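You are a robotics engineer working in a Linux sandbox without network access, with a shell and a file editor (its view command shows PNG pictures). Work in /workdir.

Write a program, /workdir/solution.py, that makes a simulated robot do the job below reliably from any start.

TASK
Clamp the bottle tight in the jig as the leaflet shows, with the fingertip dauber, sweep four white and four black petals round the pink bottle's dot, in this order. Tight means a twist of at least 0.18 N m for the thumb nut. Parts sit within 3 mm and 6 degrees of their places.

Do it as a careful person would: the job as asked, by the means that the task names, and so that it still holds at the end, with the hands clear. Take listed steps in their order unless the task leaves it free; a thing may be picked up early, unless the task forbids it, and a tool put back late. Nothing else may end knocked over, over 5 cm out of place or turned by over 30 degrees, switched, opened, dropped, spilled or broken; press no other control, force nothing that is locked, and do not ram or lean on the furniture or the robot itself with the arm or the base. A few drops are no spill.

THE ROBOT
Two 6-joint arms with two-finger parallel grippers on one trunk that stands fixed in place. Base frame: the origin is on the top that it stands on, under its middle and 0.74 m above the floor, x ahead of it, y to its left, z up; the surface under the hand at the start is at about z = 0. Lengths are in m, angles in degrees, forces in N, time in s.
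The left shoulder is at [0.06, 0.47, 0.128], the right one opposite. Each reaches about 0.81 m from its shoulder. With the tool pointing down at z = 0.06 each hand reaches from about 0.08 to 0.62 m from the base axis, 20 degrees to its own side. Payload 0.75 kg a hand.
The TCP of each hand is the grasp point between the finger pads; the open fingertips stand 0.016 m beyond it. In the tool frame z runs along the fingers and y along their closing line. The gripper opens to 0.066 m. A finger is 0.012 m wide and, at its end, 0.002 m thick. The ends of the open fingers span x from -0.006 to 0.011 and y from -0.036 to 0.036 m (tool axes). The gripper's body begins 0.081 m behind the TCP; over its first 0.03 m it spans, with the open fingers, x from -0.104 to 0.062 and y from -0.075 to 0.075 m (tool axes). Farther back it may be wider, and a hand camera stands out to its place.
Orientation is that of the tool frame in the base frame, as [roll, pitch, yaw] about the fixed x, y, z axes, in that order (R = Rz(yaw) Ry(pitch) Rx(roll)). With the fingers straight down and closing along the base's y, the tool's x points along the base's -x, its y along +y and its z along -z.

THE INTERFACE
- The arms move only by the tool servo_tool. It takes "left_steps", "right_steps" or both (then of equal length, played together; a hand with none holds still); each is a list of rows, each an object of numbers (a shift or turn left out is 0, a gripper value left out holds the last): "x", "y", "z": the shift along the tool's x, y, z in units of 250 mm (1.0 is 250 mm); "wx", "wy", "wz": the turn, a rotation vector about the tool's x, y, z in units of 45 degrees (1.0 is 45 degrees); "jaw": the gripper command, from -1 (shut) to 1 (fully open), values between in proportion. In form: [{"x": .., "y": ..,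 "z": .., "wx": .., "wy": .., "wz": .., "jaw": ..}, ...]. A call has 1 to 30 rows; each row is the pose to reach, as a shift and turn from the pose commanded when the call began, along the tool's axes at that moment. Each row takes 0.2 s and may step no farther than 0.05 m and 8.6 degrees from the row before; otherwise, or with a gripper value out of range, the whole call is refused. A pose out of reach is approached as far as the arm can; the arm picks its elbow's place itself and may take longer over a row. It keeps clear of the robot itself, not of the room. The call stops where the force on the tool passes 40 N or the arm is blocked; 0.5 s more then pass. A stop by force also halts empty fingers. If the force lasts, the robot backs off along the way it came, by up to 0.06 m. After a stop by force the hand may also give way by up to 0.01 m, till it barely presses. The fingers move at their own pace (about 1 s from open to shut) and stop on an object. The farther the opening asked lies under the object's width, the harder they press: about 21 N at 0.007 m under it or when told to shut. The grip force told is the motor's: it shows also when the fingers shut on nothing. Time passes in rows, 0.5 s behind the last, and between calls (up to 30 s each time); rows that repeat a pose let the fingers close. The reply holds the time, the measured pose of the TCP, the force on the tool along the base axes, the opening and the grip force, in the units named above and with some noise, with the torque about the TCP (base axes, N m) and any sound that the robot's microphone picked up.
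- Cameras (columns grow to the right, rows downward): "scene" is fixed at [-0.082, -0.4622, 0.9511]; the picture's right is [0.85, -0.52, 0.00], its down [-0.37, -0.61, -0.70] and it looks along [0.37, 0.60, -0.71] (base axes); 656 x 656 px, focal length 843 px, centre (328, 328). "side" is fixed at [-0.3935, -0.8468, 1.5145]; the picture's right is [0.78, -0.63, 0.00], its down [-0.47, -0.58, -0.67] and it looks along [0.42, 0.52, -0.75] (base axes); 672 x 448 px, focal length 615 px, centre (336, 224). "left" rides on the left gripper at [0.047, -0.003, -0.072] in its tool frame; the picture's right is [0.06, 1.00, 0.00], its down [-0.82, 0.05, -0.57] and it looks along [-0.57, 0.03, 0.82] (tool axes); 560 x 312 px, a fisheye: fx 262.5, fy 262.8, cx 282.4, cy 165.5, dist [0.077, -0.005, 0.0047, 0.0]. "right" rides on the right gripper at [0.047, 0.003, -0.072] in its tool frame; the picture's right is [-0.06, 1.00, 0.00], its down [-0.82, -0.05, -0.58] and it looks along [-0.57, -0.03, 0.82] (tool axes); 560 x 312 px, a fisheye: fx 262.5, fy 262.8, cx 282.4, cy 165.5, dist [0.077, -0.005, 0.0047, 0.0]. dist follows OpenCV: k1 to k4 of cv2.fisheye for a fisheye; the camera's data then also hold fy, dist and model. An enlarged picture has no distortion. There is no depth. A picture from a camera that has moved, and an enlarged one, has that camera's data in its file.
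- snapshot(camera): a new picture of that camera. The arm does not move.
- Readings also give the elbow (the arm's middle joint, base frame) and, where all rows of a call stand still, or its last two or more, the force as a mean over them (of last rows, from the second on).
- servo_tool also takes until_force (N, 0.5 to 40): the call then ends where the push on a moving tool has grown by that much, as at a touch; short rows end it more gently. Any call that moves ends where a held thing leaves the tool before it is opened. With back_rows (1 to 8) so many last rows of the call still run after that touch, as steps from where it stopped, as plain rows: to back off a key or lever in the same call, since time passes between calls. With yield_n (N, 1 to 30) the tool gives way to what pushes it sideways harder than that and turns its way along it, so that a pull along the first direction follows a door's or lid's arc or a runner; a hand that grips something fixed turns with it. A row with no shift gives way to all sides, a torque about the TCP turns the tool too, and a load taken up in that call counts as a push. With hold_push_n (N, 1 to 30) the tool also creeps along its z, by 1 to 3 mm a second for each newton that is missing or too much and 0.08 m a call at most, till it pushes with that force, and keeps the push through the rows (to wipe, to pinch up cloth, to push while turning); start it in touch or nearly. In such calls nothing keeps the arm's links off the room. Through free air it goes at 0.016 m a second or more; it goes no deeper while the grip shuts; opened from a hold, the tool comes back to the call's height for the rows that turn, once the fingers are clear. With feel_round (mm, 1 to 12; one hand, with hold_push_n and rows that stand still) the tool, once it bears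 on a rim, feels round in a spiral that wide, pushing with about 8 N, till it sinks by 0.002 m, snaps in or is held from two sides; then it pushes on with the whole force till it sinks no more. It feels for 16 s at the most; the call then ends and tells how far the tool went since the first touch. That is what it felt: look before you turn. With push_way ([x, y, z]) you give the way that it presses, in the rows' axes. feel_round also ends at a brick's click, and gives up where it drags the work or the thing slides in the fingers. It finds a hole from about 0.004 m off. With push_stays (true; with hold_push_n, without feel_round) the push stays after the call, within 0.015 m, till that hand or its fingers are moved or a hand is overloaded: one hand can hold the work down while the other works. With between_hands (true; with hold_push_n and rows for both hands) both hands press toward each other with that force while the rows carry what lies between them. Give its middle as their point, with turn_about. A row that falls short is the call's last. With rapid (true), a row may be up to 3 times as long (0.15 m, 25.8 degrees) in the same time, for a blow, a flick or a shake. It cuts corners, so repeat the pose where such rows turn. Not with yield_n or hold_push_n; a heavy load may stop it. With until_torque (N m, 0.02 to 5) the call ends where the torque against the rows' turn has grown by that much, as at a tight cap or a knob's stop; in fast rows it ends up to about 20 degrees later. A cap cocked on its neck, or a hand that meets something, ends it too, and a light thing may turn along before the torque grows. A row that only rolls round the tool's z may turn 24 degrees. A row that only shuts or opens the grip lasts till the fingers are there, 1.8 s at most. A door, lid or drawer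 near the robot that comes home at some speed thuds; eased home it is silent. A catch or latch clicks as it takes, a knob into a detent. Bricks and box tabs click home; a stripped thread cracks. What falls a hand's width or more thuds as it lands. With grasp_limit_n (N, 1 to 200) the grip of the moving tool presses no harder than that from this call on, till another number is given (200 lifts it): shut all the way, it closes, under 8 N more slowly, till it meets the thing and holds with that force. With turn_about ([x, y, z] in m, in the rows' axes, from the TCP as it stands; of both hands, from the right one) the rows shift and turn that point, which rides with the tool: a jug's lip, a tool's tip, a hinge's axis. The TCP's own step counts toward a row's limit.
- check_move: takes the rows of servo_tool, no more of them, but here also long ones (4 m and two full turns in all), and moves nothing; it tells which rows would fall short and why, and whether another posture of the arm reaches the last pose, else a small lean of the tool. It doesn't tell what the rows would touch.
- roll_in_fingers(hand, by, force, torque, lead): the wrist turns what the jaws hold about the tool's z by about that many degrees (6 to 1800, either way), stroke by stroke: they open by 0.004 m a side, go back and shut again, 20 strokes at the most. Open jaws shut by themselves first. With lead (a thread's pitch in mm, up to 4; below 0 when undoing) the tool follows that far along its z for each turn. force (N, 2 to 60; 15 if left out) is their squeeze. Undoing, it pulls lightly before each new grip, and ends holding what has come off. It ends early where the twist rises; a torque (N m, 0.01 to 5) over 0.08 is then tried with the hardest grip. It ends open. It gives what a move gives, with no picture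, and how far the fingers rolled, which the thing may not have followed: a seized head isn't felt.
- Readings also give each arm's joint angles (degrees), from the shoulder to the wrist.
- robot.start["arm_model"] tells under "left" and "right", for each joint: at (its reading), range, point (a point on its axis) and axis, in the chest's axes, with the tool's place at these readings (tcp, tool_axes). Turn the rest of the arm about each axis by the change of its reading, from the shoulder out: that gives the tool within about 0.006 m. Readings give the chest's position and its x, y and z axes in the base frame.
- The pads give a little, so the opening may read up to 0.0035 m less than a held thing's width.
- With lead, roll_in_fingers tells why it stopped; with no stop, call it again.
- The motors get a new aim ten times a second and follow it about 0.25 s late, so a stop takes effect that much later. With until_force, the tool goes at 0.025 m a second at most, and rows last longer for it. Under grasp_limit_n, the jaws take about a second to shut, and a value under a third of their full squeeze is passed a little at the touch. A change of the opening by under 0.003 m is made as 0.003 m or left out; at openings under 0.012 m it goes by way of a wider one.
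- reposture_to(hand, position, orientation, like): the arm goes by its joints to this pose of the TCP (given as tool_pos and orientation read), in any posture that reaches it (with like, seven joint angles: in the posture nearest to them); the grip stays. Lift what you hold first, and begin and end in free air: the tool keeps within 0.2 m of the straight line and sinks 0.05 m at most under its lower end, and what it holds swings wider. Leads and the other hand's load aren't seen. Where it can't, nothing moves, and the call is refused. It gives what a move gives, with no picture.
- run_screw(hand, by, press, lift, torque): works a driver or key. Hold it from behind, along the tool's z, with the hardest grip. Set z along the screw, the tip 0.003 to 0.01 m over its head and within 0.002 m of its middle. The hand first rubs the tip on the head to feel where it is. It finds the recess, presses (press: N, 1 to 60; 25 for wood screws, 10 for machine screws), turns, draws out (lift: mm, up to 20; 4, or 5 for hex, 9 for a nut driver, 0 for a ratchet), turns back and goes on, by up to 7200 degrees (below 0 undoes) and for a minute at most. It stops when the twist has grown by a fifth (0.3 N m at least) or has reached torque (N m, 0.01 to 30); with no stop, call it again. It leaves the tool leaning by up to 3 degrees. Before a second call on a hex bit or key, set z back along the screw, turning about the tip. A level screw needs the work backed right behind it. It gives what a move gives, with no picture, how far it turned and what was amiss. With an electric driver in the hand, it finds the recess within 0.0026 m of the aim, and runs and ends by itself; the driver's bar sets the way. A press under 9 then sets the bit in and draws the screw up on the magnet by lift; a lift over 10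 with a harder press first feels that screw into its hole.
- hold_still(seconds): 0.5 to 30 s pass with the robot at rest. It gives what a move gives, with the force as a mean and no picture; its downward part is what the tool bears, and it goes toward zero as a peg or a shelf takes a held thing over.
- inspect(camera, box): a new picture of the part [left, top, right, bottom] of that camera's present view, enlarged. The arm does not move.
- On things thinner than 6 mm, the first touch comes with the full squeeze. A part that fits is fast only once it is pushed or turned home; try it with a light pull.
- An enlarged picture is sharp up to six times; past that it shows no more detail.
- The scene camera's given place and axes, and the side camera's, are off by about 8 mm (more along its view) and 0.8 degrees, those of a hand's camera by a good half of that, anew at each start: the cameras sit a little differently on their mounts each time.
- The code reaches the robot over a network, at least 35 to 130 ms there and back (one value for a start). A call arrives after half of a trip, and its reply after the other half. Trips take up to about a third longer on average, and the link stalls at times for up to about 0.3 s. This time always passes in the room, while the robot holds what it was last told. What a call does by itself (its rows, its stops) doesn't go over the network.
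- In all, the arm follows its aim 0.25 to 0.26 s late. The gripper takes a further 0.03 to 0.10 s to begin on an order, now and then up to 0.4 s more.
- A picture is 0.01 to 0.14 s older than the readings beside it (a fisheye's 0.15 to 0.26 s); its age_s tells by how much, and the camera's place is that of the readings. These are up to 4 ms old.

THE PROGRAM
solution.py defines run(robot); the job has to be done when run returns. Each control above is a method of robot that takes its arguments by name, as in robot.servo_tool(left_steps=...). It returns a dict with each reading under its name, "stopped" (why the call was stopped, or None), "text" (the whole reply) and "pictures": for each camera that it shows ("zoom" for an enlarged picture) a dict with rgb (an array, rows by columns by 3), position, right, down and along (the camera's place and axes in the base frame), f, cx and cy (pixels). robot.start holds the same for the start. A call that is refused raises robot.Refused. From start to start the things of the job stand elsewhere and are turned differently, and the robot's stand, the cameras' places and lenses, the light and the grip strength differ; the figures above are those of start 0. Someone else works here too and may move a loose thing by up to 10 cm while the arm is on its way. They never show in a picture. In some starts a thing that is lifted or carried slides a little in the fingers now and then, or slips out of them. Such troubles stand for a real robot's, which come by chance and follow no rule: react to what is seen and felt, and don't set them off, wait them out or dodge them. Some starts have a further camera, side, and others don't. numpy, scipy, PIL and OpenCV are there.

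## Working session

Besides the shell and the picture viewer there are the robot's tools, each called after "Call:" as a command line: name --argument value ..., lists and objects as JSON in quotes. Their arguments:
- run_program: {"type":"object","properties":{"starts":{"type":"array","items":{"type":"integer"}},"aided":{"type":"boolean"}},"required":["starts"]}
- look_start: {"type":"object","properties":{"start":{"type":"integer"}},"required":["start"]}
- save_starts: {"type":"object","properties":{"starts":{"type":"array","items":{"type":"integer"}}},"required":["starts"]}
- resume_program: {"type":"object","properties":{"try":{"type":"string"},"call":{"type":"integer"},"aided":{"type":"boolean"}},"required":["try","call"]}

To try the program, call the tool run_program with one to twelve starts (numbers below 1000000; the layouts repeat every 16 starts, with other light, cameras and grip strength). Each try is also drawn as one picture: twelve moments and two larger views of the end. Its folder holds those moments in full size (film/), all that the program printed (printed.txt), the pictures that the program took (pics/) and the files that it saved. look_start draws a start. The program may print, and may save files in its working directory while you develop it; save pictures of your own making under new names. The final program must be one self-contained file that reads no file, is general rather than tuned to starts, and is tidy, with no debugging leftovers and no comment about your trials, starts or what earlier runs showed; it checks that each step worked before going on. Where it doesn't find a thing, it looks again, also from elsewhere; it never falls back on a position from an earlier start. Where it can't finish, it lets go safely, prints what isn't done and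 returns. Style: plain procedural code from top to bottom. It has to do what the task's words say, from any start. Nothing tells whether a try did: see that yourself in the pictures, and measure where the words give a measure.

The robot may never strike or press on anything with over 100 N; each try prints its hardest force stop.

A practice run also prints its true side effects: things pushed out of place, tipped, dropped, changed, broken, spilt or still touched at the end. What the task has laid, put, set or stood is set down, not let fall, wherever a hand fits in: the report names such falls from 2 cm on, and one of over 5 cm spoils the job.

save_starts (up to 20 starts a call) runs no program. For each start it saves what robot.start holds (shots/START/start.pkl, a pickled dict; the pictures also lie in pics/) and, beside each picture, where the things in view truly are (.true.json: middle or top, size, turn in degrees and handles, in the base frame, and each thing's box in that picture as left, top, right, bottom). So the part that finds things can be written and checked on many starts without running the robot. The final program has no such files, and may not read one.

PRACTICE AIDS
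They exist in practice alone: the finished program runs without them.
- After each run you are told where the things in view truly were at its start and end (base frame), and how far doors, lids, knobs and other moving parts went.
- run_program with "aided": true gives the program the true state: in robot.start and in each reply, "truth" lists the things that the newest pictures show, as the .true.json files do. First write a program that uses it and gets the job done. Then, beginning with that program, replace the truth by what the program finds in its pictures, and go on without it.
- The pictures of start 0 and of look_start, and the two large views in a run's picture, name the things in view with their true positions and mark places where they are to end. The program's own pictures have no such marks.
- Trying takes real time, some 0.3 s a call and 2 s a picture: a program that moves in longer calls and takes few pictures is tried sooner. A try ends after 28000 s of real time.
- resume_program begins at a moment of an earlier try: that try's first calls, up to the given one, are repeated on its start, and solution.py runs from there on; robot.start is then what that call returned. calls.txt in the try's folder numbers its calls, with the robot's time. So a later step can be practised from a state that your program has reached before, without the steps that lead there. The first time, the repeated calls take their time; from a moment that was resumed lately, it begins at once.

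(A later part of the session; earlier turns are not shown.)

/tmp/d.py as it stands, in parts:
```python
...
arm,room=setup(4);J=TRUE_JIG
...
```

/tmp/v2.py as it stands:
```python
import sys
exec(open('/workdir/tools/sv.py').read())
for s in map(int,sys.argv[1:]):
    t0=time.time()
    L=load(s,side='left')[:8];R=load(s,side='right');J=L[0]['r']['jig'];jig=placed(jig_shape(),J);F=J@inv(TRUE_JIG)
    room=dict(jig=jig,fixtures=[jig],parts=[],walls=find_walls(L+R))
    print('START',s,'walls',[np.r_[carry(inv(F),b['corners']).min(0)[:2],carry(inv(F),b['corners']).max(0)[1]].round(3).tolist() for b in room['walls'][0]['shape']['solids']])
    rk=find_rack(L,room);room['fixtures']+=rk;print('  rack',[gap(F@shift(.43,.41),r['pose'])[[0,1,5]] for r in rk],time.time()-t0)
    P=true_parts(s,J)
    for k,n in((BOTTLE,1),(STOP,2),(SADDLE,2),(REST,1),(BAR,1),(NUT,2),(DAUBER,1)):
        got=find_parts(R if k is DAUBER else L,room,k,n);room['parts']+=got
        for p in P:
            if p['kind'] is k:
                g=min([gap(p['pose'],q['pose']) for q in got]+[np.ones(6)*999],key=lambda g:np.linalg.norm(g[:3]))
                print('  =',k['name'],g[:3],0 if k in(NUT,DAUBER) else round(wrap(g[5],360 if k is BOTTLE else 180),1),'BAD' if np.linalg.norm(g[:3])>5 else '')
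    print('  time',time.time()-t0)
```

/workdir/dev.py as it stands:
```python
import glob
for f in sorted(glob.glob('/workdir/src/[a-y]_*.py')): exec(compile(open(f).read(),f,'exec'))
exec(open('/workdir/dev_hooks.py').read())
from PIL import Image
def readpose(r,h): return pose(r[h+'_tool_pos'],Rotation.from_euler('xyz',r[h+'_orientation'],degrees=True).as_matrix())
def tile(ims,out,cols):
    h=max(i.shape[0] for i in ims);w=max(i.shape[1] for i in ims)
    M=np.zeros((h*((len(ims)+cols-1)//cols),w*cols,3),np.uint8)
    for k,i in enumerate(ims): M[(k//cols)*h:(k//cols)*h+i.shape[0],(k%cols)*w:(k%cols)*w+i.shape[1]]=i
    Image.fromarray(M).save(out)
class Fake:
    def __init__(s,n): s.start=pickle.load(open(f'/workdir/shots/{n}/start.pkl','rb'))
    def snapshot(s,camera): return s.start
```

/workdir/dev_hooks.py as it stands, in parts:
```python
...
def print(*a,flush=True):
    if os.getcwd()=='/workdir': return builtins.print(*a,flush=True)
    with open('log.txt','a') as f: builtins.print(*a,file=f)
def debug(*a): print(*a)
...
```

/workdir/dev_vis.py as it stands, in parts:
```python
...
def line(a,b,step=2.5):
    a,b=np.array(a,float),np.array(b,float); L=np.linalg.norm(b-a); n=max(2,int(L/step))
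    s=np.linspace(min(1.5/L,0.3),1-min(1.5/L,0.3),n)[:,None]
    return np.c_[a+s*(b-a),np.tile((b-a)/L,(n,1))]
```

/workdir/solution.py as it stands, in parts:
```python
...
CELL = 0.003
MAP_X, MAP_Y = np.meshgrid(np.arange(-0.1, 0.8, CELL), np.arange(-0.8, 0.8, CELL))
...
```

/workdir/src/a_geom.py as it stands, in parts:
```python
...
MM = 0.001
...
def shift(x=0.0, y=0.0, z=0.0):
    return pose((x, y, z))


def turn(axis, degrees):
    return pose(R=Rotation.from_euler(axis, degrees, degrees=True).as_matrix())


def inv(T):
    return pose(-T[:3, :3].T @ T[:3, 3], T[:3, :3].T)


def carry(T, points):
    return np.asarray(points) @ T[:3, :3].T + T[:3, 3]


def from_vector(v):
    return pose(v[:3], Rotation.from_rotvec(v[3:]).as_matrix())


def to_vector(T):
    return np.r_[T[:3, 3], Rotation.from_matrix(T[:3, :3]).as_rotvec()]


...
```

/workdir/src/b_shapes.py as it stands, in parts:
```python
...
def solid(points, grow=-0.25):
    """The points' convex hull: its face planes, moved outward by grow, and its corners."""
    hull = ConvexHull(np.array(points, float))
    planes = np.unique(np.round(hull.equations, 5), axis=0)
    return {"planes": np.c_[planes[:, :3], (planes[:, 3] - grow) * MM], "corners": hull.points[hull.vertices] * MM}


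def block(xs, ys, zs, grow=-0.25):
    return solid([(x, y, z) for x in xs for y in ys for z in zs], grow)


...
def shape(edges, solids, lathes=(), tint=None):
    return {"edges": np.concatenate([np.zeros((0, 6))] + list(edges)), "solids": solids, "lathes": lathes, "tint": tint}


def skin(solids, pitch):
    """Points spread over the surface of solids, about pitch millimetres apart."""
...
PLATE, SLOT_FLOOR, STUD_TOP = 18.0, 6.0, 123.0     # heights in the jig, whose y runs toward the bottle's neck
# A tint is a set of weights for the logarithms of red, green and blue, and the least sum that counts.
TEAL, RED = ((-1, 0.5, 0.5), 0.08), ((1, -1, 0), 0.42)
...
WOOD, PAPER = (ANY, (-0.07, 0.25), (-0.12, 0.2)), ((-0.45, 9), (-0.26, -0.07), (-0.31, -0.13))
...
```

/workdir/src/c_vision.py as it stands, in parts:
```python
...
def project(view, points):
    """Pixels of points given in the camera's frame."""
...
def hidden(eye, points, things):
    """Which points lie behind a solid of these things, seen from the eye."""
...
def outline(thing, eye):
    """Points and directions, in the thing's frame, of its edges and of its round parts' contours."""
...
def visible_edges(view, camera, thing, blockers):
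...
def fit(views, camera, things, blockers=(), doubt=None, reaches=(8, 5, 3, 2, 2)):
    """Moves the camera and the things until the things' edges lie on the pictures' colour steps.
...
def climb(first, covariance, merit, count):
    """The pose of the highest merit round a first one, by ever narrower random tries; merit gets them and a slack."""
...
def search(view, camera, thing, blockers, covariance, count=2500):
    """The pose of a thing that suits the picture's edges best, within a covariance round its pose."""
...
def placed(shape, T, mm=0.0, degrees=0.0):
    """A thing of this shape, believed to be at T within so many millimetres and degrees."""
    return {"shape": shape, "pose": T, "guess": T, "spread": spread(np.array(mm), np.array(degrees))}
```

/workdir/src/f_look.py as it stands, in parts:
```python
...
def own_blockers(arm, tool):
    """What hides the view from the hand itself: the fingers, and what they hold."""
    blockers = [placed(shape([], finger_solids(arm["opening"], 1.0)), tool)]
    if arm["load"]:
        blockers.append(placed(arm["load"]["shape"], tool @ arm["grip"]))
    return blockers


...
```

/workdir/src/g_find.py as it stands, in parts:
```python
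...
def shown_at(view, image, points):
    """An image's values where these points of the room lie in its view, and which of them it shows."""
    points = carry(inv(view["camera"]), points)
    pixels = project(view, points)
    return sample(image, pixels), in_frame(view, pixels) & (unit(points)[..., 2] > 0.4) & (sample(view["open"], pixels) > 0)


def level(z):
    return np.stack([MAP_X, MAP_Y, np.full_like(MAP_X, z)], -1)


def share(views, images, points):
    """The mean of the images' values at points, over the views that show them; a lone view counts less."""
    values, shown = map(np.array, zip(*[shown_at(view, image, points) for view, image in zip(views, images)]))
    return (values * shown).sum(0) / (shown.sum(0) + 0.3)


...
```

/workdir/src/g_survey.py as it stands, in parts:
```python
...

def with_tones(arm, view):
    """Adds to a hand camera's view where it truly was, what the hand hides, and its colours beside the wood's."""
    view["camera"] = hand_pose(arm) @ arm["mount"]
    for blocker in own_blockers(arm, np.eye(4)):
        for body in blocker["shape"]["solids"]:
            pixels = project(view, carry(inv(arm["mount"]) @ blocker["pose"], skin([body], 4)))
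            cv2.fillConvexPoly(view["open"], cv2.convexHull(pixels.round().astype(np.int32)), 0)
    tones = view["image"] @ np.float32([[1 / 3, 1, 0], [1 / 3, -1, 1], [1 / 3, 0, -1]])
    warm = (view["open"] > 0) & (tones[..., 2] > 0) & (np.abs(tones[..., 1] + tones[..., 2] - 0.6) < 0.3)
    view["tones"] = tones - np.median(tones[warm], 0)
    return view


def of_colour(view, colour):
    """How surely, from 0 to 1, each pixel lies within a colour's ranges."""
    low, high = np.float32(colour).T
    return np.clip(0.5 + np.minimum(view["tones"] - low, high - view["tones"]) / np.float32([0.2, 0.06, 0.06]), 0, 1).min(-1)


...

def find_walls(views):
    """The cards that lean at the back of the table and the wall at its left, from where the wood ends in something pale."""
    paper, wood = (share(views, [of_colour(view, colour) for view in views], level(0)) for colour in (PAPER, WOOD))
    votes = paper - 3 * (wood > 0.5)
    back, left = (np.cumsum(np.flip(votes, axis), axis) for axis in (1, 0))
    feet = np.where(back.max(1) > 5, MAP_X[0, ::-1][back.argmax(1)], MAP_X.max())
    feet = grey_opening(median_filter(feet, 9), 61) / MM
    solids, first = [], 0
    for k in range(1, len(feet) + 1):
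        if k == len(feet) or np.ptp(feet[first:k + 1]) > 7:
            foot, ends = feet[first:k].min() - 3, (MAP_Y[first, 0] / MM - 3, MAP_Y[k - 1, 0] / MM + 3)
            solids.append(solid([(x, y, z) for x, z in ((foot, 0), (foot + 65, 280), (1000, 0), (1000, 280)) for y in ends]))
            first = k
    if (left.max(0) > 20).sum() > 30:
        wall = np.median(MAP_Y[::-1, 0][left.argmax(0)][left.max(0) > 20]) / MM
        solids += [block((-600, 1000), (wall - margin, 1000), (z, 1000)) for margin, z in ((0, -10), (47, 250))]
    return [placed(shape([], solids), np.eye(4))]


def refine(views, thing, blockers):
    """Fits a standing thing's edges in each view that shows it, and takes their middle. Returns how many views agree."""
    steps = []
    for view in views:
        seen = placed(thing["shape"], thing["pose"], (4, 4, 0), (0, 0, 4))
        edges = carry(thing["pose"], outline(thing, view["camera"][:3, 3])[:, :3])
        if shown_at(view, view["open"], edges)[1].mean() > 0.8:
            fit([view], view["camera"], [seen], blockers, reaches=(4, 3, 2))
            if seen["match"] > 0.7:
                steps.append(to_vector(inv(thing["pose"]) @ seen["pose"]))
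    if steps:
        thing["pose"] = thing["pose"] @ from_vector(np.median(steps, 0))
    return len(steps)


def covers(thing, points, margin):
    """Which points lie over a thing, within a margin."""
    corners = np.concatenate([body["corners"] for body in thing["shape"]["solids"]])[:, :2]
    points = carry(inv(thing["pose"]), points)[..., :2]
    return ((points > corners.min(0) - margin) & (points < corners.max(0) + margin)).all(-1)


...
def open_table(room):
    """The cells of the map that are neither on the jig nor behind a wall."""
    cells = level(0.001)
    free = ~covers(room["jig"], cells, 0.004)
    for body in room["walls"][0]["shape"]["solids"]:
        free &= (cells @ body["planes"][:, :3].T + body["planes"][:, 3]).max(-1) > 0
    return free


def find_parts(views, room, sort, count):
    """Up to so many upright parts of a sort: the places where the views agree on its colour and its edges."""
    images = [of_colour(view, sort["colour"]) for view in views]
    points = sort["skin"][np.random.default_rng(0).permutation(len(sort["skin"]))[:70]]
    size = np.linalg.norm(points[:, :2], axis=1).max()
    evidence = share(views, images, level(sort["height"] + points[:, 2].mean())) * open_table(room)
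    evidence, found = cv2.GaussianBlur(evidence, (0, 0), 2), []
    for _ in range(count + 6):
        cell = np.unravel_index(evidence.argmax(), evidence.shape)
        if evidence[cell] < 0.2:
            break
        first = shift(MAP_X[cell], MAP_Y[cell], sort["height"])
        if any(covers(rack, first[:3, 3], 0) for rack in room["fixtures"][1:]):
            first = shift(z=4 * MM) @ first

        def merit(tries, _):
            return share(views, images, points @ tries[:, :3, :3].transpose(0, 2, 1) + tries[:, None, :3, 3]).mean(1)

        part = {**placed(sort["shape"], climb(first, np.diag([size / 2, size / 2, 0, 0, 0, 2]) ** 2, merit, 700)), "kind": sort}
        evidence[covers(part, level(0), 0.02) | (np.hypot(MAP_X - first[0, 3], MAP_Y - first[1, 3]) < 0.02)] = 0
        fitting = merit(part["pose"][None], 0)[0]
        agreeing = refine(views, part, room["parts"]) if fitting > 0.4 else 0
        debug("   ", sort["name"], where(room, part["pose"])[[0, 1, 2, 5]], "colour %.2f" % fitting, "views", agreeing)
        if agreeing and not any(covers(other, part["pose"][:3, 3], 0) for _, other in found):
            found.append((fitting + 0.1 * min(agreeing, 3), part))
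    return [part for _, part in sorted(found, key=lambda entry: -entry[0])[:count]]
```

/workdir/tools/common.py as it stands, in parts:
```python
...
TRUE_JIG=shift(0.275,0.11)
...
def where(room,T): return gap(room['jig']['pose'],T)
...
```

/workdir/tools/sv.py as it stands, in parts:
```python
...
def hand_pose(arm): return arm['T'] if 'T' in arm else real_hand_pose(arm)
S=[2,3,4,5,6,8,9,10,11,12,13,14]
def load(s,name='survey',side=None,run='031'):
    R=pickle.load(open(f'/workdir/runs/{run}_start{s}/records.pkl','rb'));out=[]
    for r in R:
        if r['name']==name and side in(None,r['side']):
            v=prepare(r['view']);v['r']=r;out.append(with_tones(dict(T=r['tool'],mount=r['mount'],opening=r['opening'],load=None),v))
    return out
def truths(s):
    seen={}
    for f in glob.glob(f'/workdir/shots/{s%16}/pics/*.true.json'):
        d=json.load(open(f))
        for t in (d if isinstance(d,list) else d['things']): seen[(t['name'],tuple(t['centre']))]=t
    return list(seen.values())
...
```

View /tmp/m.png

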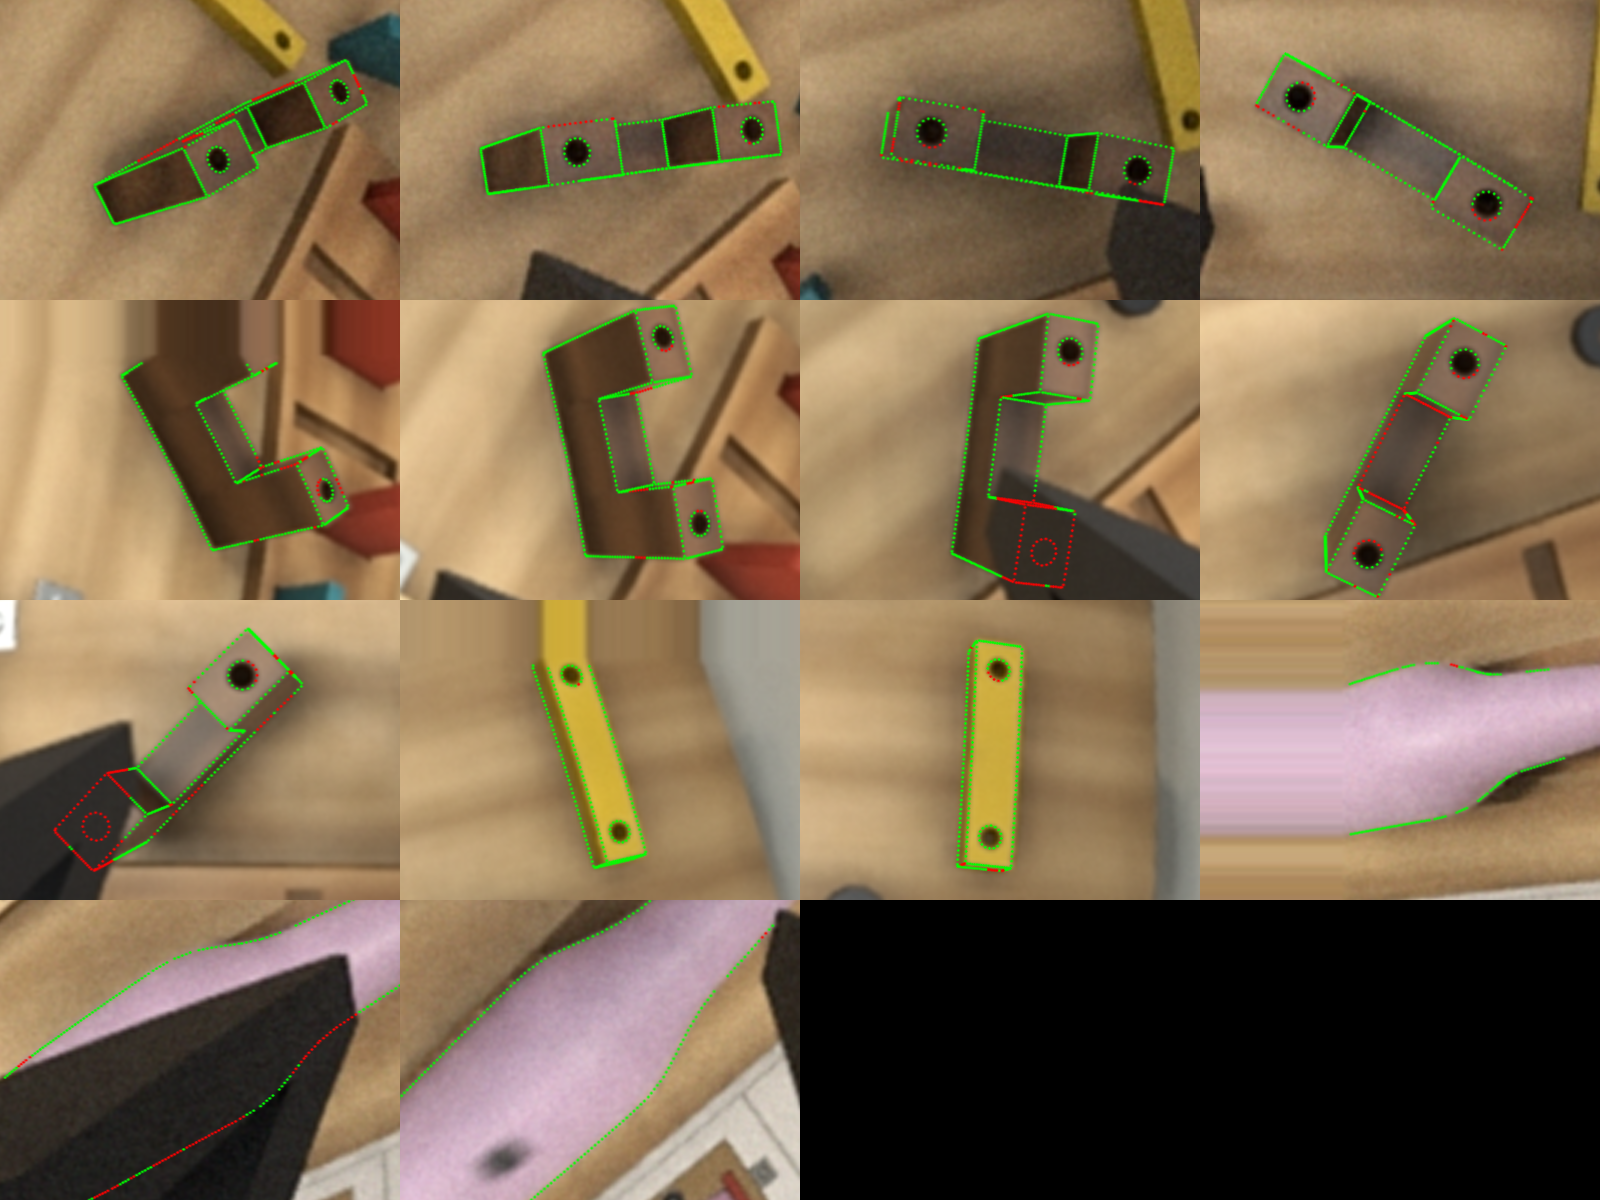

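```bash
cd /workdir; python3 - <<'E'
p='/workdir/src/g_survey.py';s=open(p).read()
def rep(a,b,new):
    global s
    s=s[:s.index(a)]+new+(s[s.index(b):] if b else '')
rep('def with_tones(','def of_colour(','''def blot(view, image, thing):
    """Clears the pixels of an image that a thing takes up in the view."""
    for body in thing["shape"]["solids"]:
        pixels = project(view, carry(inv(view["camera"]) @ thing["pose"], skin([body], 5)))
        cv2.fillConvexPoly(image, cv2.convexHull(pixels.round().astype(np.int32)), 0)


def with_tones(arm, view):
    """Adds to a hand camera's view where it truly was, what the hand hides, and its colours beside the wood's."""
    view["camera"], view["blockers"] = hand_pose(arm) @ arm["mount"], own_blockers(arm, hand_pose(arm))
    for blocker in view["blockers"]:
        blot(view, view["open"], blocker)
    tones = view["image"] @ np.float32([[1 / 3, 1, 0], [1 / 3, -1, 1], [1 / 3, 0, -1]])
    warm = (view["open"] > 0) & (tones[..., 2] > 0) & (np.abs(tones[..., 1] + tones[..., 2] - 0.6) < 0.3)
    view["tones"] = tones - np.median(tones[warm], 0)
    return view


''')
rep('def find_walls(','def covers(','''def find_walls(views):
    """The cards that lean at the back of the table and the wall at its left, from where the wood ends in something pale."""
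    paper, wood = (share(views, [of_colour(view, colour) for view in views], level(0)) for colour in (PAPER, WOOD))
    votes = paper - 3 * (wood > 0.5)
    back, left = (np.cumsum(np.flip(votes, axis), axis) for axis in (1, 0))
    walled = left.max(0) > 20
    wall = np.median(MAP_Y[::-1, 0][left.argmax(0)][walled]) / MM if walled.sum() > 30 else 900.0
    solids = [block((-600, 1000), (wall - margin, 1000), (z, 1000)) for margin, z in ((0, -10), (47, 250))]
    ys = MAP_Y[:, 0] / MM
    feet = np.where((back.max(1) > 5) & (ys < wall - 10), MAP_X[0, ::-1][back.argmax(1)], MAP_X.max()) / MM
    feet, first = grey_opening(median_filter(feet, 9), 61), 0
    for k in range(8, len(feet)):
        if k == len(feet) - 1 or (k - first >= 8 and np.ptp(feet[first:k + 1]) > 7):
            foot = feet[first:k].min() - 2
            solids.append(solid([(x, y, z) for x, z in ((foot, 0), (foot + 65, 280), (1000, 0), (1000, 280))
                                 for y in (ys[first] - 3, ys[k] + 3)]))
            first = k
    return [placed(shape([], solids), np.eye(4))]


def refine(views, thing, blockers):
    """Fits a standing thing's edges in each view that shows it, and takes their middle. Returns how many views agree."""
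    poses = []
    for view in views:
        camera, hiding = view["camera"], view["blockers"] + blockers
        seen = placed(thing["shape"], thing["pose"], (7, 7, 0), (0, 0, 5))
        if len(visible_edges(view, camera, seen, hiding)) > 0.7 * (~hidden(camera[:3, 3], carry(
                seen["pose"], outline(seen, camera[:3, 3])[:, :3]), [seen])).sum():
            seen["pose"] = search(view, camera, seen, hiding, np.diag(seen["spread"] ** 2), 400)
            fit([view], camera, [seen], hiding, reaches=(3, 2, 2))
            if seen["match"] > 0.75:
                poses.append(to_vector(inv(thing["pose"]) @ seen["pose"]))
    if not poses:
        return 0
    middle = np.median(poses, 0)
    thing["pose"] = thing["pose"] @ from_vector(middle)
    return (np.linalg.norm((poses - middle)[:, :3], axis=1) < 4 * MM).sum()


''')
rep('def find_parts(',None,'''def find_parts(views, room, sort, count):
    """Up to so many upright parts of a sort: the places where the views agree on its colour and on its edges."""
    images = [of_colour(view, sort["colour"]) for view in views]
    points = sort["skin"][np.random.default_rng(0).permutation(len(sort["skin"]))[:70]]
    size, table, found = np.linalg.norm(points[:, :2], axis=1).max(), open_table(room), []

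    def merit(tries, _=None):
        return share(views, images, points @ tries[:, :3, :3].transpose(0, 2, 1) + tries[:, None, :3, 3]).mean(1)

    while len(found) < count + 3 and sum(score > 0.75 for score, _ in found) < count:
        evidence = share(views, images, level(sort["height"] + np.percentile(points[:, 2], 70)))
        evidence = (cv2.GaussianBlur(evidence, (0, 0), 1.5) - cv2.GaussianBlur(evidence, (0, 0), size / CELL + 3)) * table
        cell = np.unravel_index(evidence.argmax(), evidence.shape)
        if evidence[cell] < 0.15:
            break
        T = climb(shift(MAP_X[cell], MAP_Y[cell], sort["height"]), np.diag([size / 2, size / 2, 0, 0, 0, 2]) ** 2, merit, 700)
        if any(covers(rack, T[:3, 3], 0) for rack in room["racks"]):
            T = shift(z=RACK_FLOOR * MM) @ T
        part = {**placed(sort["shape"], T), "kind": sort}
        agreeing = refine(views, part, room["parts"]) if merit(T[None])[0] > 0.3 else 0
        found.append((merit(T[None])[0] + 0.1 * min(agreeing, 3) if agreeing else 0, part))
        debug("   ", sort["name"], where(room, part["pose"])[[0, 1, 2, 5]], "peak %.2f colour %.2f" % (evidence[cell], merit(T[None])[0]), "views", agreeing)
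        table &= ~covers(part, level(0), 0.005) & (np.hypot(MAP_X - MAP_X[cell], MAP_Y - MAP_Y[cell]) > 0.015)
        for view, image in zip(views, images):
            blot(view, image, part)
    return [part for score, part in sorted(found, key=lambda entry: -entry[0])[:count] if score > 0.5]
''')
s=s.replace('''    free = ~covers(room["jig"], cells, 0.004)
''','''    free = ~covers(room["jig"], cells, 0.004) & (MAP_X > 0.03) & (np.hypot(MAP_X, MAP_Y) > 0.1)
''').replace('"""The cells of the map that are neither on the jig nor behind a wall."""','"""The cells of the map that are ahead of the robot, and neither on the jig nor behind a wall."""')
open(p,'w').write(s)
p='/workdir/src/b_shapes.py';s=open(p).read()
s=s.replace("# A tint is","RACK_FLOOR = 4.0                                   # the height at which parts stand in their rack\n# A tint is")
open(p,'w').write(s)
E
sed -i "s/room\['fixtures'\]+=rk;/room['racks']=rk;/" /tmp/v2.py
(python3 /tmp/v2.py 2 3 4 5 6 8 > /tmp/a.txt 2>&1 &  python3 /tmp/v2.py 9 10 11 12 13 14 > /tmp/b.txt 2>&1; wait); cat /tmp/a.txt /tmp/b.txt | sed 's/  */ /g' | grep -v '^ =.*[0-9] $' | cut -c1-200 | head -220
```

```text
START 2 walls [[-0.572, 0.619, 1.02], [-0.573, 0.572, 1.02], [0.722, -0.815, -0.701], [0.694, -0.713, -0.677], [0.674, -0.689, -0.652], [0.674, -0.665, -0.589], [0.549, -0.602, -0.563], [0.529, -0.578
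 rack [array([-0.38, 1.65, -0.02])] 5.049700975418091
 bottle [154.71 -6.15 40. -90.22] peak 0.88 colour 0.72 views 2
 end stop [155.32 276.87 4. 179.77] peak 0.72 colour 0.81 views 6
 end stop [ 156.28 377.63 4. -179.35] peak 0.69 colour 0.85 views 4
 saddle [ 8.54 359.57 -0. 39.45] peak 0.81 colour 0.77 views 4
 saddle [ 81.44 44.9 -0. -113.53] peak 0.79 colour 0.73 views 5
 neck rest [-73.17 267.27 -0. 168.11] peak 0.73 colour 0.77 views 3
 clamp bar [ 114.18 448.67 0. -113.7 ] peak 0.84 colour 0.86 views 3
 thumb nut [ 63.61 254.99 -0. -125.41] peak 0.66 colour 0.46 views 4
 thumb nut [ 41.78 421.88 -0. -23.56] peak 0.66 colour 0.51 views 3
 dauber [ 162.76 -234.1 4. 60.44] peak 0.43 colour 0.48 views 1
 dauber [ 155.24 -210.5 4. -90.77] peak 0.16 colour 0.17 views 0
 = dauber [ 5.76 0.9 -0. ] 0 BAD
 time 23.529091835021973
START 3 walls [[-0.593, 0.633, 0.995], [-0.593, 0.586, 0.995], [0.719, -0.81, -0.69], [0.686, -0.696, -0.666], [0.656, -0.672, -0.642], [0.623, -0.648, -0.618], [0.59, -0.624, -0.594], [0.561, -0.6, -
 rack [array([-0.15, 1.8 , -0.02])] 5.055926322937012
 bottle [154.38 -5.34 40. -90.29] peak 0.88 colour 0.71 views 2
 end stop [155.48 276.62 4. 179.81] peak 0.73 colour 0.84 views 5
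 end stop [ 156.79 377.23 4. -179.56] peak 0.69 colour 0.83 views 4
 saddle [121.42 454.7 -0. 26.14] peak 0.82 colour 0.81 views 5
 saddle [ 79.43 200.51 -0. -74.32] peak 0.81 colour 0.72 views 3
 neck rest [ 132.51 -305.71 -0. -79.24] peak 0.64 colour 0.37 views 0
 neck rest [285.74 389.04 -0. -89.49] peak 0.64 colour 0.51 views 0
 neck rest [ 40.45 327.32 0. -119.01] peak 0.63 colour 0.82 views 4
 clamp bar [ 16.77 413.56 0. 175.69] peak 0.83 colour 0.87 views 3
 thumb nut [-118.01 159.04 -0. -143.42] peak 0.64 colour 0.53 views 4
 thumb nut [-106.66 243.52 -0. 131.53] peak 0.63 colour 0.53 views 4
 dauber [ 161.13 -234.54 4. 60.77] peak 0.43 colour 0.51 views 1
 dauber [ 153.83 -212.62 4. -87.41] peak 0.16 colour 0.20 views 0
 time 25.180923461914062
START 4 walls [[-0.581, 0.624, 1.013], [-0.582, 0.577, 1.013], [0.723, -0.804, -0.694], [0.694, -0.702, -0.669], [0.661, -0.678, -0.645], [0.626, -0.654, -0.621], [0.593, -0.63, -0.596], [0.56, -0.606
 rack [array([-0.96, 0.26, -0.08])] 4.6753950119018555
 bottle [154.53 -8.82 40. -90.19] peak 0.87 colour 0.70 views 2
 end stop [154.36 275.8 4. 179.77] peak 0.72 colour 0.84 views 4
 end stop [ 155.33 376.48 4. -179.67] peak 0.69 colour 0.86 views 3
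 saddle [ 63.23 289.12 -0. 0.67] peak 0.80 colour 0.75 views 4
 saddle [ 24.13 438.01 -0. -5.31] peak 0.80 colour 0.80 views 3
 neck rest [-76.7 166.26 0. 56.56] peak 0.72 colour 0.71 views 5
 clamp bar [ -63.7 406.8 -0. -116.86] peak 0.78 colour 0.84 views 2
 thumb nut [ 61.61 333.49 0. -78.12] peak 0.67 colour 0.52 views 4
 thumb nut [-122.86 247.73 0. 141.3 ] peak 0.64 colour 0.54 views 4
 dauber [ 158.03 -227.11 4. 65.77] peak 0.45 colour 0.50 views 0
 dauber [ 155.29 -245.03 4. -22.77] peak 0.15 colour 0.19 views 0
 = dauber [999. 999. 999.] 0 BAD
 time 23.743884325027466
START 5 walls [[-0.596, 0.63, 1.007], [-0.596, 0.583, 1.007], [0.719, -0.801, -0.689], [0.686, -0.696, -0.665], [0.656, -0.672, -0.641], [0.623, -0.648, -0.617], [0.59, -0.624, -0.593], [0.561, -0.6, 
 rack [array([-0.3 , 1.23, -0.07])] 4.955655813217163
 bottle [154.73 -8.15 40. -90.17] peak 0.87 colour 0.72 views 2
 end stop [155.68 276.52 4. 179.67] peak 0.72 colour 0.85 views 5
 end stop [ 156.46 377.27 4. -179.81] peak 0.69 colour 0.86 views 4
 saddle [165.7 461.85 -0. 144.36] peak 0.80 colour 0.81 views 4
 saddle [-170.55 148.71 -0. -75.41] peak 0.80 colour 0.75 views 3
 neck rest [ 139.69 -304.43 -0. -75.54] peak 0.68 colour 0.34 views 0
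 neck rest [ 7.64 236.89 0. 160.33] peak 0.66 colour 0.80 views 5
 clamp bar [-43.88 351.93 -0. 7.04] peak 0.83 colour 0.86 views 3
 thumb nut [-41.38 472.52 -0. 139.34] peak 0.66 colour 0.53 views 2
 thumb nut [ 82.43 165.04 -0. -63.7 ] peak 0.57 colour 0.47 views 5
 thumb nut [ 170.89 -334.21 -0. 79.56] peak 0.49 colour 0.21 views 0
 thumb nut [412.86 518.11 -0. -88.41] peak 0.39 colour 0.68 views 0
 thumb nut [458.43 548.05 -0. 34.83] peak 0.40 colour 0.46 views 0
 dauber [ 161.4 -234.47 4. 56.63] peak 0.45 colour 0.52 views 1
 time 25.18972158432007
START 6 walls [[-0.604, 0.627, 0.996], [-0.604, 0.58, 0.996], [0.722, -0.808, -0.699], [0.692, -0.706, -0.675], [0.662, -0.682, -0.651], [0.632, -0.658, -0.627], [0.602, -0.634, -0.603], [0.572, -0.61
 rack [array([ 0.24, 1.69, -0.09])] 4.759297847747803
 bottle [155.67 -7.1 40. -90.1 ] peak 0.87 colour 0.72 views 2
 end stop [156.01 276.88 4. 179.8 ] peak 0.72 colour 0.85 views 5
 end stop [ 157.03 377.8 4. -179.76] peak 0.69 colour 0.86 views 4
 saddle [161.87 466.37 -0. 9.75] peak 0.80 colour 0.86 views 4
 saddle [ 30.92 287.91 -0. -104.98] peak 0.77 colour 0.72 views 5
 neck rest [-52.66 342.56 0. 54.81] peak 0.73 colour 0.81 views 3
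 clamp bar [ 49.82 457.12 0. -172.34] peak 0.82 colour 0.88 views 3
 thumb nut [ 20.53 394.13 0. 102.66] peak 0.68 colour 0.53 views 4
 thumb nut [-166.71 160.71 0. 157.49] peak 0.65 colour 0.55 views 4
 dauber [ 161.9 -234.38 4. 63.25] peak 0.44 colour 0.53 views 1
 dauber [ 154.25 -210.95 4. -87.84] peak 0.16 colour 0.19 views 0
 time 22.979122161865234
START 8 walls [[-0.619, 0.624, 1.003], [-0.619, 0.577, 1.003], [0.726, -0.802, -0.686], [0.69, -0.694, -0.662], [0.657, -0.671, -0.638], [0.623, -0.647, -0.614], [0.593, -0.623, -0.59], [0.56, -0.599,
 rack [array([-0.47, 1.19, -0.05])] 4.642556190490723
 bottle [154.84 -7.37 40. -90.13] peak 0.87 colour 0.72 views 2
 end stop [155.86 277.11 4. 179.77] peak 0.73 colour 0.86 views 7
 end stop [ 155.27 377.2 4. -179.7 ] peak 0.69 colour 0.87 views 4
 saddle [202.02 446.96 -0. 164.32] peak 0.82 colour 0.74 views 5
 saddle [-119.57 78.09 -0. 175.77] peak 0.80 colour 0.81 views 3
 neck rest [ 16.68 276.32 0. -176.13] peak 0.66 colour 0.83 views 5
 clamp bar [ 14.42 445.69 0. -143.36] peak 0.81 colour 0.87 views 3
 thumb nut [ 75.8 -50.31 -0. -92.94] peak 0.77 colour 0.52 views 6
 thumb nut [-198.2 221.3 0. 144.81] peak 0.62 colour 0.53 views 3
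 dauber [ 162.44 -233.99 4. 58.45] peak 0.44 colour 0.49 views 1
 dauber [ 155.05 -212.11 4. -88.57] peak 0.16 colour 0.18 views 0
 = dauber [ 5.44 1.01 -0. ] 0 BAD
 time 25.271499395370483
START 9 walls [[-0.598, 0.626, 1.001], [-0.598, 0.579, 1.001], [0.726, -0.811, -0.699], [0.693, -0.706, -0.675], [0.663, -0.682, -0.65], [0.633, -0.658, -0.626], [0.601, -0.634, -0.602], [0.571, -0.61
 rack [array([-0.18, -0.17, -0.05])] 5.0010082721710205
 bottle [155.13 -9.15 40. -90.08] peak 0.87 colour 0.69 views 2
 end stop [ 155.58 275.63 4. -179.67] peak 0.73 colour 0.77 views 4
 end stop [ 156.59 376.59 4. -179.2 ] peak 0.70 colour 0.85 views 3
 saddle [149.12 166.19 -0. 6.83] peak 0.75 colour 0.70 views 5
 saddle [154.61 224.88 4. 0.01] peak 0.77 colour 0.66 views 3
 neck rest [ 140.34 -339.19 0. -79.29] peak 0.67 colour 0.32 views 0
 neck rest [285.12 416.96 -0. -84.52] peak 0.65 colour 0.57 views 0
 neck rest [ 58.1 285.26 0. 134.37] peak 0.58 colour 0.84 views 2
 clamp bar [-33.91 438.19 0. -2.65] peak 0.81 colour 0.86 views 2
 thumb nut [-133.36 140.58 -0. 82.23] peak 0.74 colour 0.52 views 4
 thumb nut [ 38.6 381.58 -0. 106.61] peak 0.71 colour 0.51 views 4
 dauber [ 159.89 -225.51 4. 58.18] peak 0.46 colour 0.53 views 0
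 dauber [ 154.5 -233.8 4. 142.57] peak 0.16 colour 0.22 views 0
 = dauber [999. 999. 999.] 0 BAD
 time 25.625941514968872
START 10 walls [[-0.616, 0.623, 1.002], [-0.616, 0.576, 1.002], [0.72, -0.803, -0.687], [0.69, -0.695, -0.663], [0.656, -0.671, -0.639], [0.626, -0.647, -0.615], [0.593, -0.624, -0.591], [0.563, -0.6,
 rack [array([-0.44, -0. , 0.05])] 5.2713446617126465
 bottle [154.89 -9.59 40. -90.04] peak 0.87 colour 0.71 views 2
 end stop [ 155.79 275.6 4. -179.98] peak 0.72 colour 0.84 views 5
 end stop [ 155.79 376.63 4. -179.41] peak 0.70 colour 0.85 views 4
 saddle [ 35.81 304.49 -0. 110.54] peak 0.80 colour 0.76 views 4
 saddle [-129.52 223.28 -0. -91.95] peak 0.79 colour 0.74 views 3
 neck rest [ 146.86 -341.88 0. -68.44] peak 0.65 colour 0.37 views 0
 neck rest [ 94.99 447.68 0. -107.5 ] peak 0.65 colour 0.91 views 2
 clamp bar [179.47 460.66 -0. 139.13] peak 0.83 colour 0.82 views 3
 thumb nut [ 24.68 227.72 0. -13.98] peak 0.65 colour 0.53 views 5
 thumb nut [-32.29 452.54 -0. 143.73] peak 0.62 colour 0.52 views 2
 thumb nut [-210.21 -398.48 0. -177.36] peak 0.42 colour 0.21 views 0
 thumb nut [ 6.96 517.34 -0. -55.95] peak 0.41 colour 0.26 views 0
 thumb nut [410.49 515.18 -0. -8.07] peak 0.40 colour 0.80 views 0
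 dauber [ 162.95 -233.23 4. 61.01] peak 0.44 colour 0.49 views 1
 = dauber [ 5.95 1.77 -0. ] 0 BAD
 time 24.21445322036743
START 11 walls [[-0.628, 0.609, 1.024], [-0.628, 0.562, 1.024], [0.698, -0.785, -0.674], [0.674, -0.686, -0.65], [0.673, -0.662, -0.608], [0.588, -0.622, -0.584], [0.561, -0.599, -0.56], [0.531, -0.57
 rack [array([-1.57, -0.06, 0. ])] 4.326233863830566
 bottle [153.89 -8.35 40. -90.13] peak 0.87 colour 0.71 views 2
 end stop [153.9 275.37 4. 179.75] peak 0.72 colour 0.83 views 5
 end stop [ 154.01 376.18 4. -179.96] peak 0.69 colour 0.86 views 4
 saddle [232.92 443.85 -0. 143.72] peak 0.82 colour 0.69 views 3
 saddle [ 0.13 343.79 -0. 57.94] peak 0.76 colour 0.72 views 4
 neck rest [ 54.71 204.48 -0. -65.48] peak 0.67 colour 0.80 views 3
 clamp bar [-196.82 115.73 -0. 74.93] peak 0.83 colour 0.80 views 3
 thumb nut [141.91 165.31 -0. -54.87] peak 0.68 colour 0.51 views 6
 thumb nut [-64.29 415.57 -0. 130.38] peak 0.63 colour 0.53 views 2
 thumb nut [ 32.55 -303.97 -0. -25.91] peak 0.56 colour 0.52 views 0
 thumb nut [-225.07 -356.43 -0. 3.5 ] peak 0.55 colour 0.57 views 0
 thumb nut [-194.5 -323.13 -0. 2.46] peak 0.57 colour 0.49 views 0
 dauber [ 161.41 -234.86 4. 51.23] peak 0.45 colour 0.52 views 1
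 time 24.14164090156555
START 12 walls [[-0.601, 0.633, 0.999], [-0.601, 0.586, 0.999], [0.725, -0.804, -0.687], [0.692, -0.693, -0.663], [0.659, -0.669, -0.639], [0.626, -0.645, -0.615], [0.593, -0.621, -0.591], [0.56, -0.5
 rack [array([-0.55, 0.13, -0.01])] 4.366177797317505
 bottle [154.99 -8.24 40. -90.15] peak 0.85 colour 0.68 views 2
 end stop [ 155.29 275.89 4. -179.93] peak 0.72 colour 0.84 views 6
 end stop [ 155.67 375.52 4. -179.72] peak 0.69 colour 0.86 views 3
 saddle [148.75 454.87 -0. 153.64] peak 0.81 colour 0.77 views 4
 saddle [-16.13 272.19 -0. 73.09] peak 0.77 colour 0.69 views 5
 neck rest [ 76. 189.73 -0. 158.28] peak 0.65 colour 0.80 views 3
 clamp bar [ 40.92 426.26 -0. 176.25] peak 0.82 colour 0.87 views 3
 thumb nut [-17.68 366.45 -0. 41.39] peak 0.68 colour 0.54 views 3
 thumb nut [ 78.02 -6.99 -0. -153.75] peak 0.67 colour 0.48 views 5
 dauber [ 160.93 -224.25 4. 62.57] peak 0.45 colour 0.50 views 0
 dauber [ 157.11 -243.9 4. -22.73] peak 0.19 colour 0.24 views 0
 = dauber [999. 999. 999.] 0 BAD
 time 21.958943605422974
START 13 walls [[-0.61, 0.624, 1.005], [-0.61, 0.577, 1.005], [0.72, -0.799, -0.687], [0.687, -0.695, -0.663], [0.656, -0.671, -0.639], [0.626, -0.647, -0.615], [0.593, -0.623, -0.591], [0.563, -0.599
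 rack [array([-0.68, 0.91, -0.02])] 4.674921989440918
 bottle [154.65 -8.51 40. -90.1 ] peak 0.88 colour 0.71 views 1
 end stop [154.72 276.46 4. -0.2 ] peak 0.72 colour 0.82 views 5
 end stop [ 155.88 376.69 4. -179.97] peak 0.69 colour 0.86 views 4
 saddle [ 81.11 150.74 -0. -94. ] peak 0.80 colour 0.73 views 5
 saddle [-165.4 77.33 -0. 74.26] peak 0.80 colour 0.71 views 4
 neck rest [-48.26 324.84 -0. 167.19] peak 0.74 colour 0.74 views 3
 clamp bar [ -7.05 429.01 -0. -58.67] peak 0.81 colour 0.83 views 3
 thumb nut [177.27 179.5 -0. -29.1 ] peak 0.71 colour 0.50 views 6
 thumb nut [218.62 428.39 -0. 62.02] peak 0.44 colour 0.30 views 3
 thumb nut [ 128.19 -373.58 -0. -165.29] peak 0.43 colour 0.20 views 0
 thumb nut [411.08 512.95 -0. 22.47] peak 0.41 colour 0.79 views 0
 thumb nut [ 1.46 519.25 -0. -56.94] peak 0.29 colour 0.19 views 0
 dauber [ 162.42 -234.01 4. 62.06] peak 0.46 colour 0.51 views 1
 = dauber [ 5.42 0.99 -0. ] 0 BAD
 time 24.165654182434082
START 14 walls [[-0.594, 0.628, 1.004], [-0.594, 0.581, 1.004], [0.717, -0.806, -0.685], [0.684, -0.692, -0.661], [0.651, -0.668, -0.637], [0.619, -0.644, -0.612], [0.586, -0.62, -0.588], [0.55, -0.59
 rack [array([-0.54, -0.34, 0.07])] 4.099542617797852
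 bottle [155.31 -10.26 40. -90. ] peak 0.88 colour 0.70 views 2
 end stop [155.01 275.29 4. 179.92] peak 0.73 colour 0.82 views 4
 end stop [ 154.77 374.13 4. -179.7 ] peak 0.69 colour 0.85 views 2
 saddle [ 46.18 226.92 -0. -31.49] peak 0.80 colour 0.74 views 3
 saddle [ 98.61 454.05 -0. 84.88] peak 0.79 colour 0.75 views 2
 neck rest [ 139.3 -336.74 0. -70.23] peak 0.66 colour 0.37 views 0
 neck rest [ 53.4 329.95 0. -153.2 ] peak 0.63 colour 0.86 views 4
 clamp bar [-128.5 192.83 0. 3.86] peak 0.85 colour 0.77 views 4
 thumb nut [150.98 455.66 -0. -10.27] peak 0.70 colour 0.47 views 4
 thumb nut [-41.39 420.19 -0. 115.57] peak 0.64 colour 0.52 views 2
 thumb nut [ 136. -362.1 0. -72.04] peak 0.41 colour 0.16 views 0
 thumb nut [407.92 507.69 0. 114.74] peak 0.38 colour 0.77 views 0
 thumb nut [ 469.09 539.71 0. -114.21] peak 0.35 colour 0.55 views 0
 dauber [ 160.37 -235.8 4. 62.58] peak 0.45 colour 0.52 views 1
 time 24.010469913482666
```

```bash
cd /workdir; cat > /tmp/v4.py <<'E'
import sys
exec(open('/workdir/tools/sv.py').read())
ims=[]
a,b=np.meshgrid(np.arange(-50,50,.25)*MM,np.arange(-25,25,.25)*MM)
for s in S[:8]:
    t=[t for t in truths(s) if 'palette' in t['name']][0]
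    V=load(s,'palettez');W=load(s,'survey','right');J=V[0]['r']['jig'];T=J@inv(TRUE_JIG)@shift(*t['centre'][:2])@turn('z',t['yaw'])
    for v in V+[W[1],W[2]]:
        im,ok=shown_at(v,v['rgb'],carry(T,np.stack([a,-b,0*a+.010],-1)));im=im.copy()
        for x in range(0,400,40): cv2.line(im,(x,96),(x,104),(0,255,0))
        cv2.line(im,(0,100),(400,100),(0,255,0));cv2.line(im,(200,0),(200,200),(0,255,0))
        ims.append(im)
    print(s,[ (carry(inv(T),v['camera'][:3,3])/MM).round() for v in V+[W[1],W[2]]])
tile(ims,'/tmp/m.png',4)
E
python3 /tmp/v4.py 2>&1 | tail
```

```text
2 [array([-73.,  90., 169.]), array([ -1., 128., 159.]), array([-36.,  60., 314.]), array([-188.,   68.,  320.])]
3 [array([-96.,  82., 178.]), array([-32., 133., 166.]), array([-59.,  44., 333.]), array([-204.,   30.,  331.])]
4 [array([-101.,   81.,  179.]), array([-42., 133., 167.]), array([-18.,  34., 336.]), array([-155.,   -6.,  336.])]
5 [array([-109.,   54.,  176.]), array([-59., 120., 164.]), array([-74.,  39., 330.]), array([-210.,  -10.,  328.])]
6 [array([-84.,  91., 174.]), array([-13., 132., 161.]), array([-56.,  75., 321.]), array([-203.,   75.,  324.])]
8 [array([-108.,   68.,  181.]), array([-53., 130., 169.]), array([-16.,  45., 342.]), array([-145.,  -13.,  338.])]
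9 [array([-121.,   26.,  174.]), array([-92., 101., 162.]), array([-50.,  30., 322.]), array([-161.,  -70.,  327.])]
10 [array([-67., 105., 171.]), array([  7., 135., 159.]), array([-21.,  60., 327.]), array([-163.,   72.,  326.])]
```

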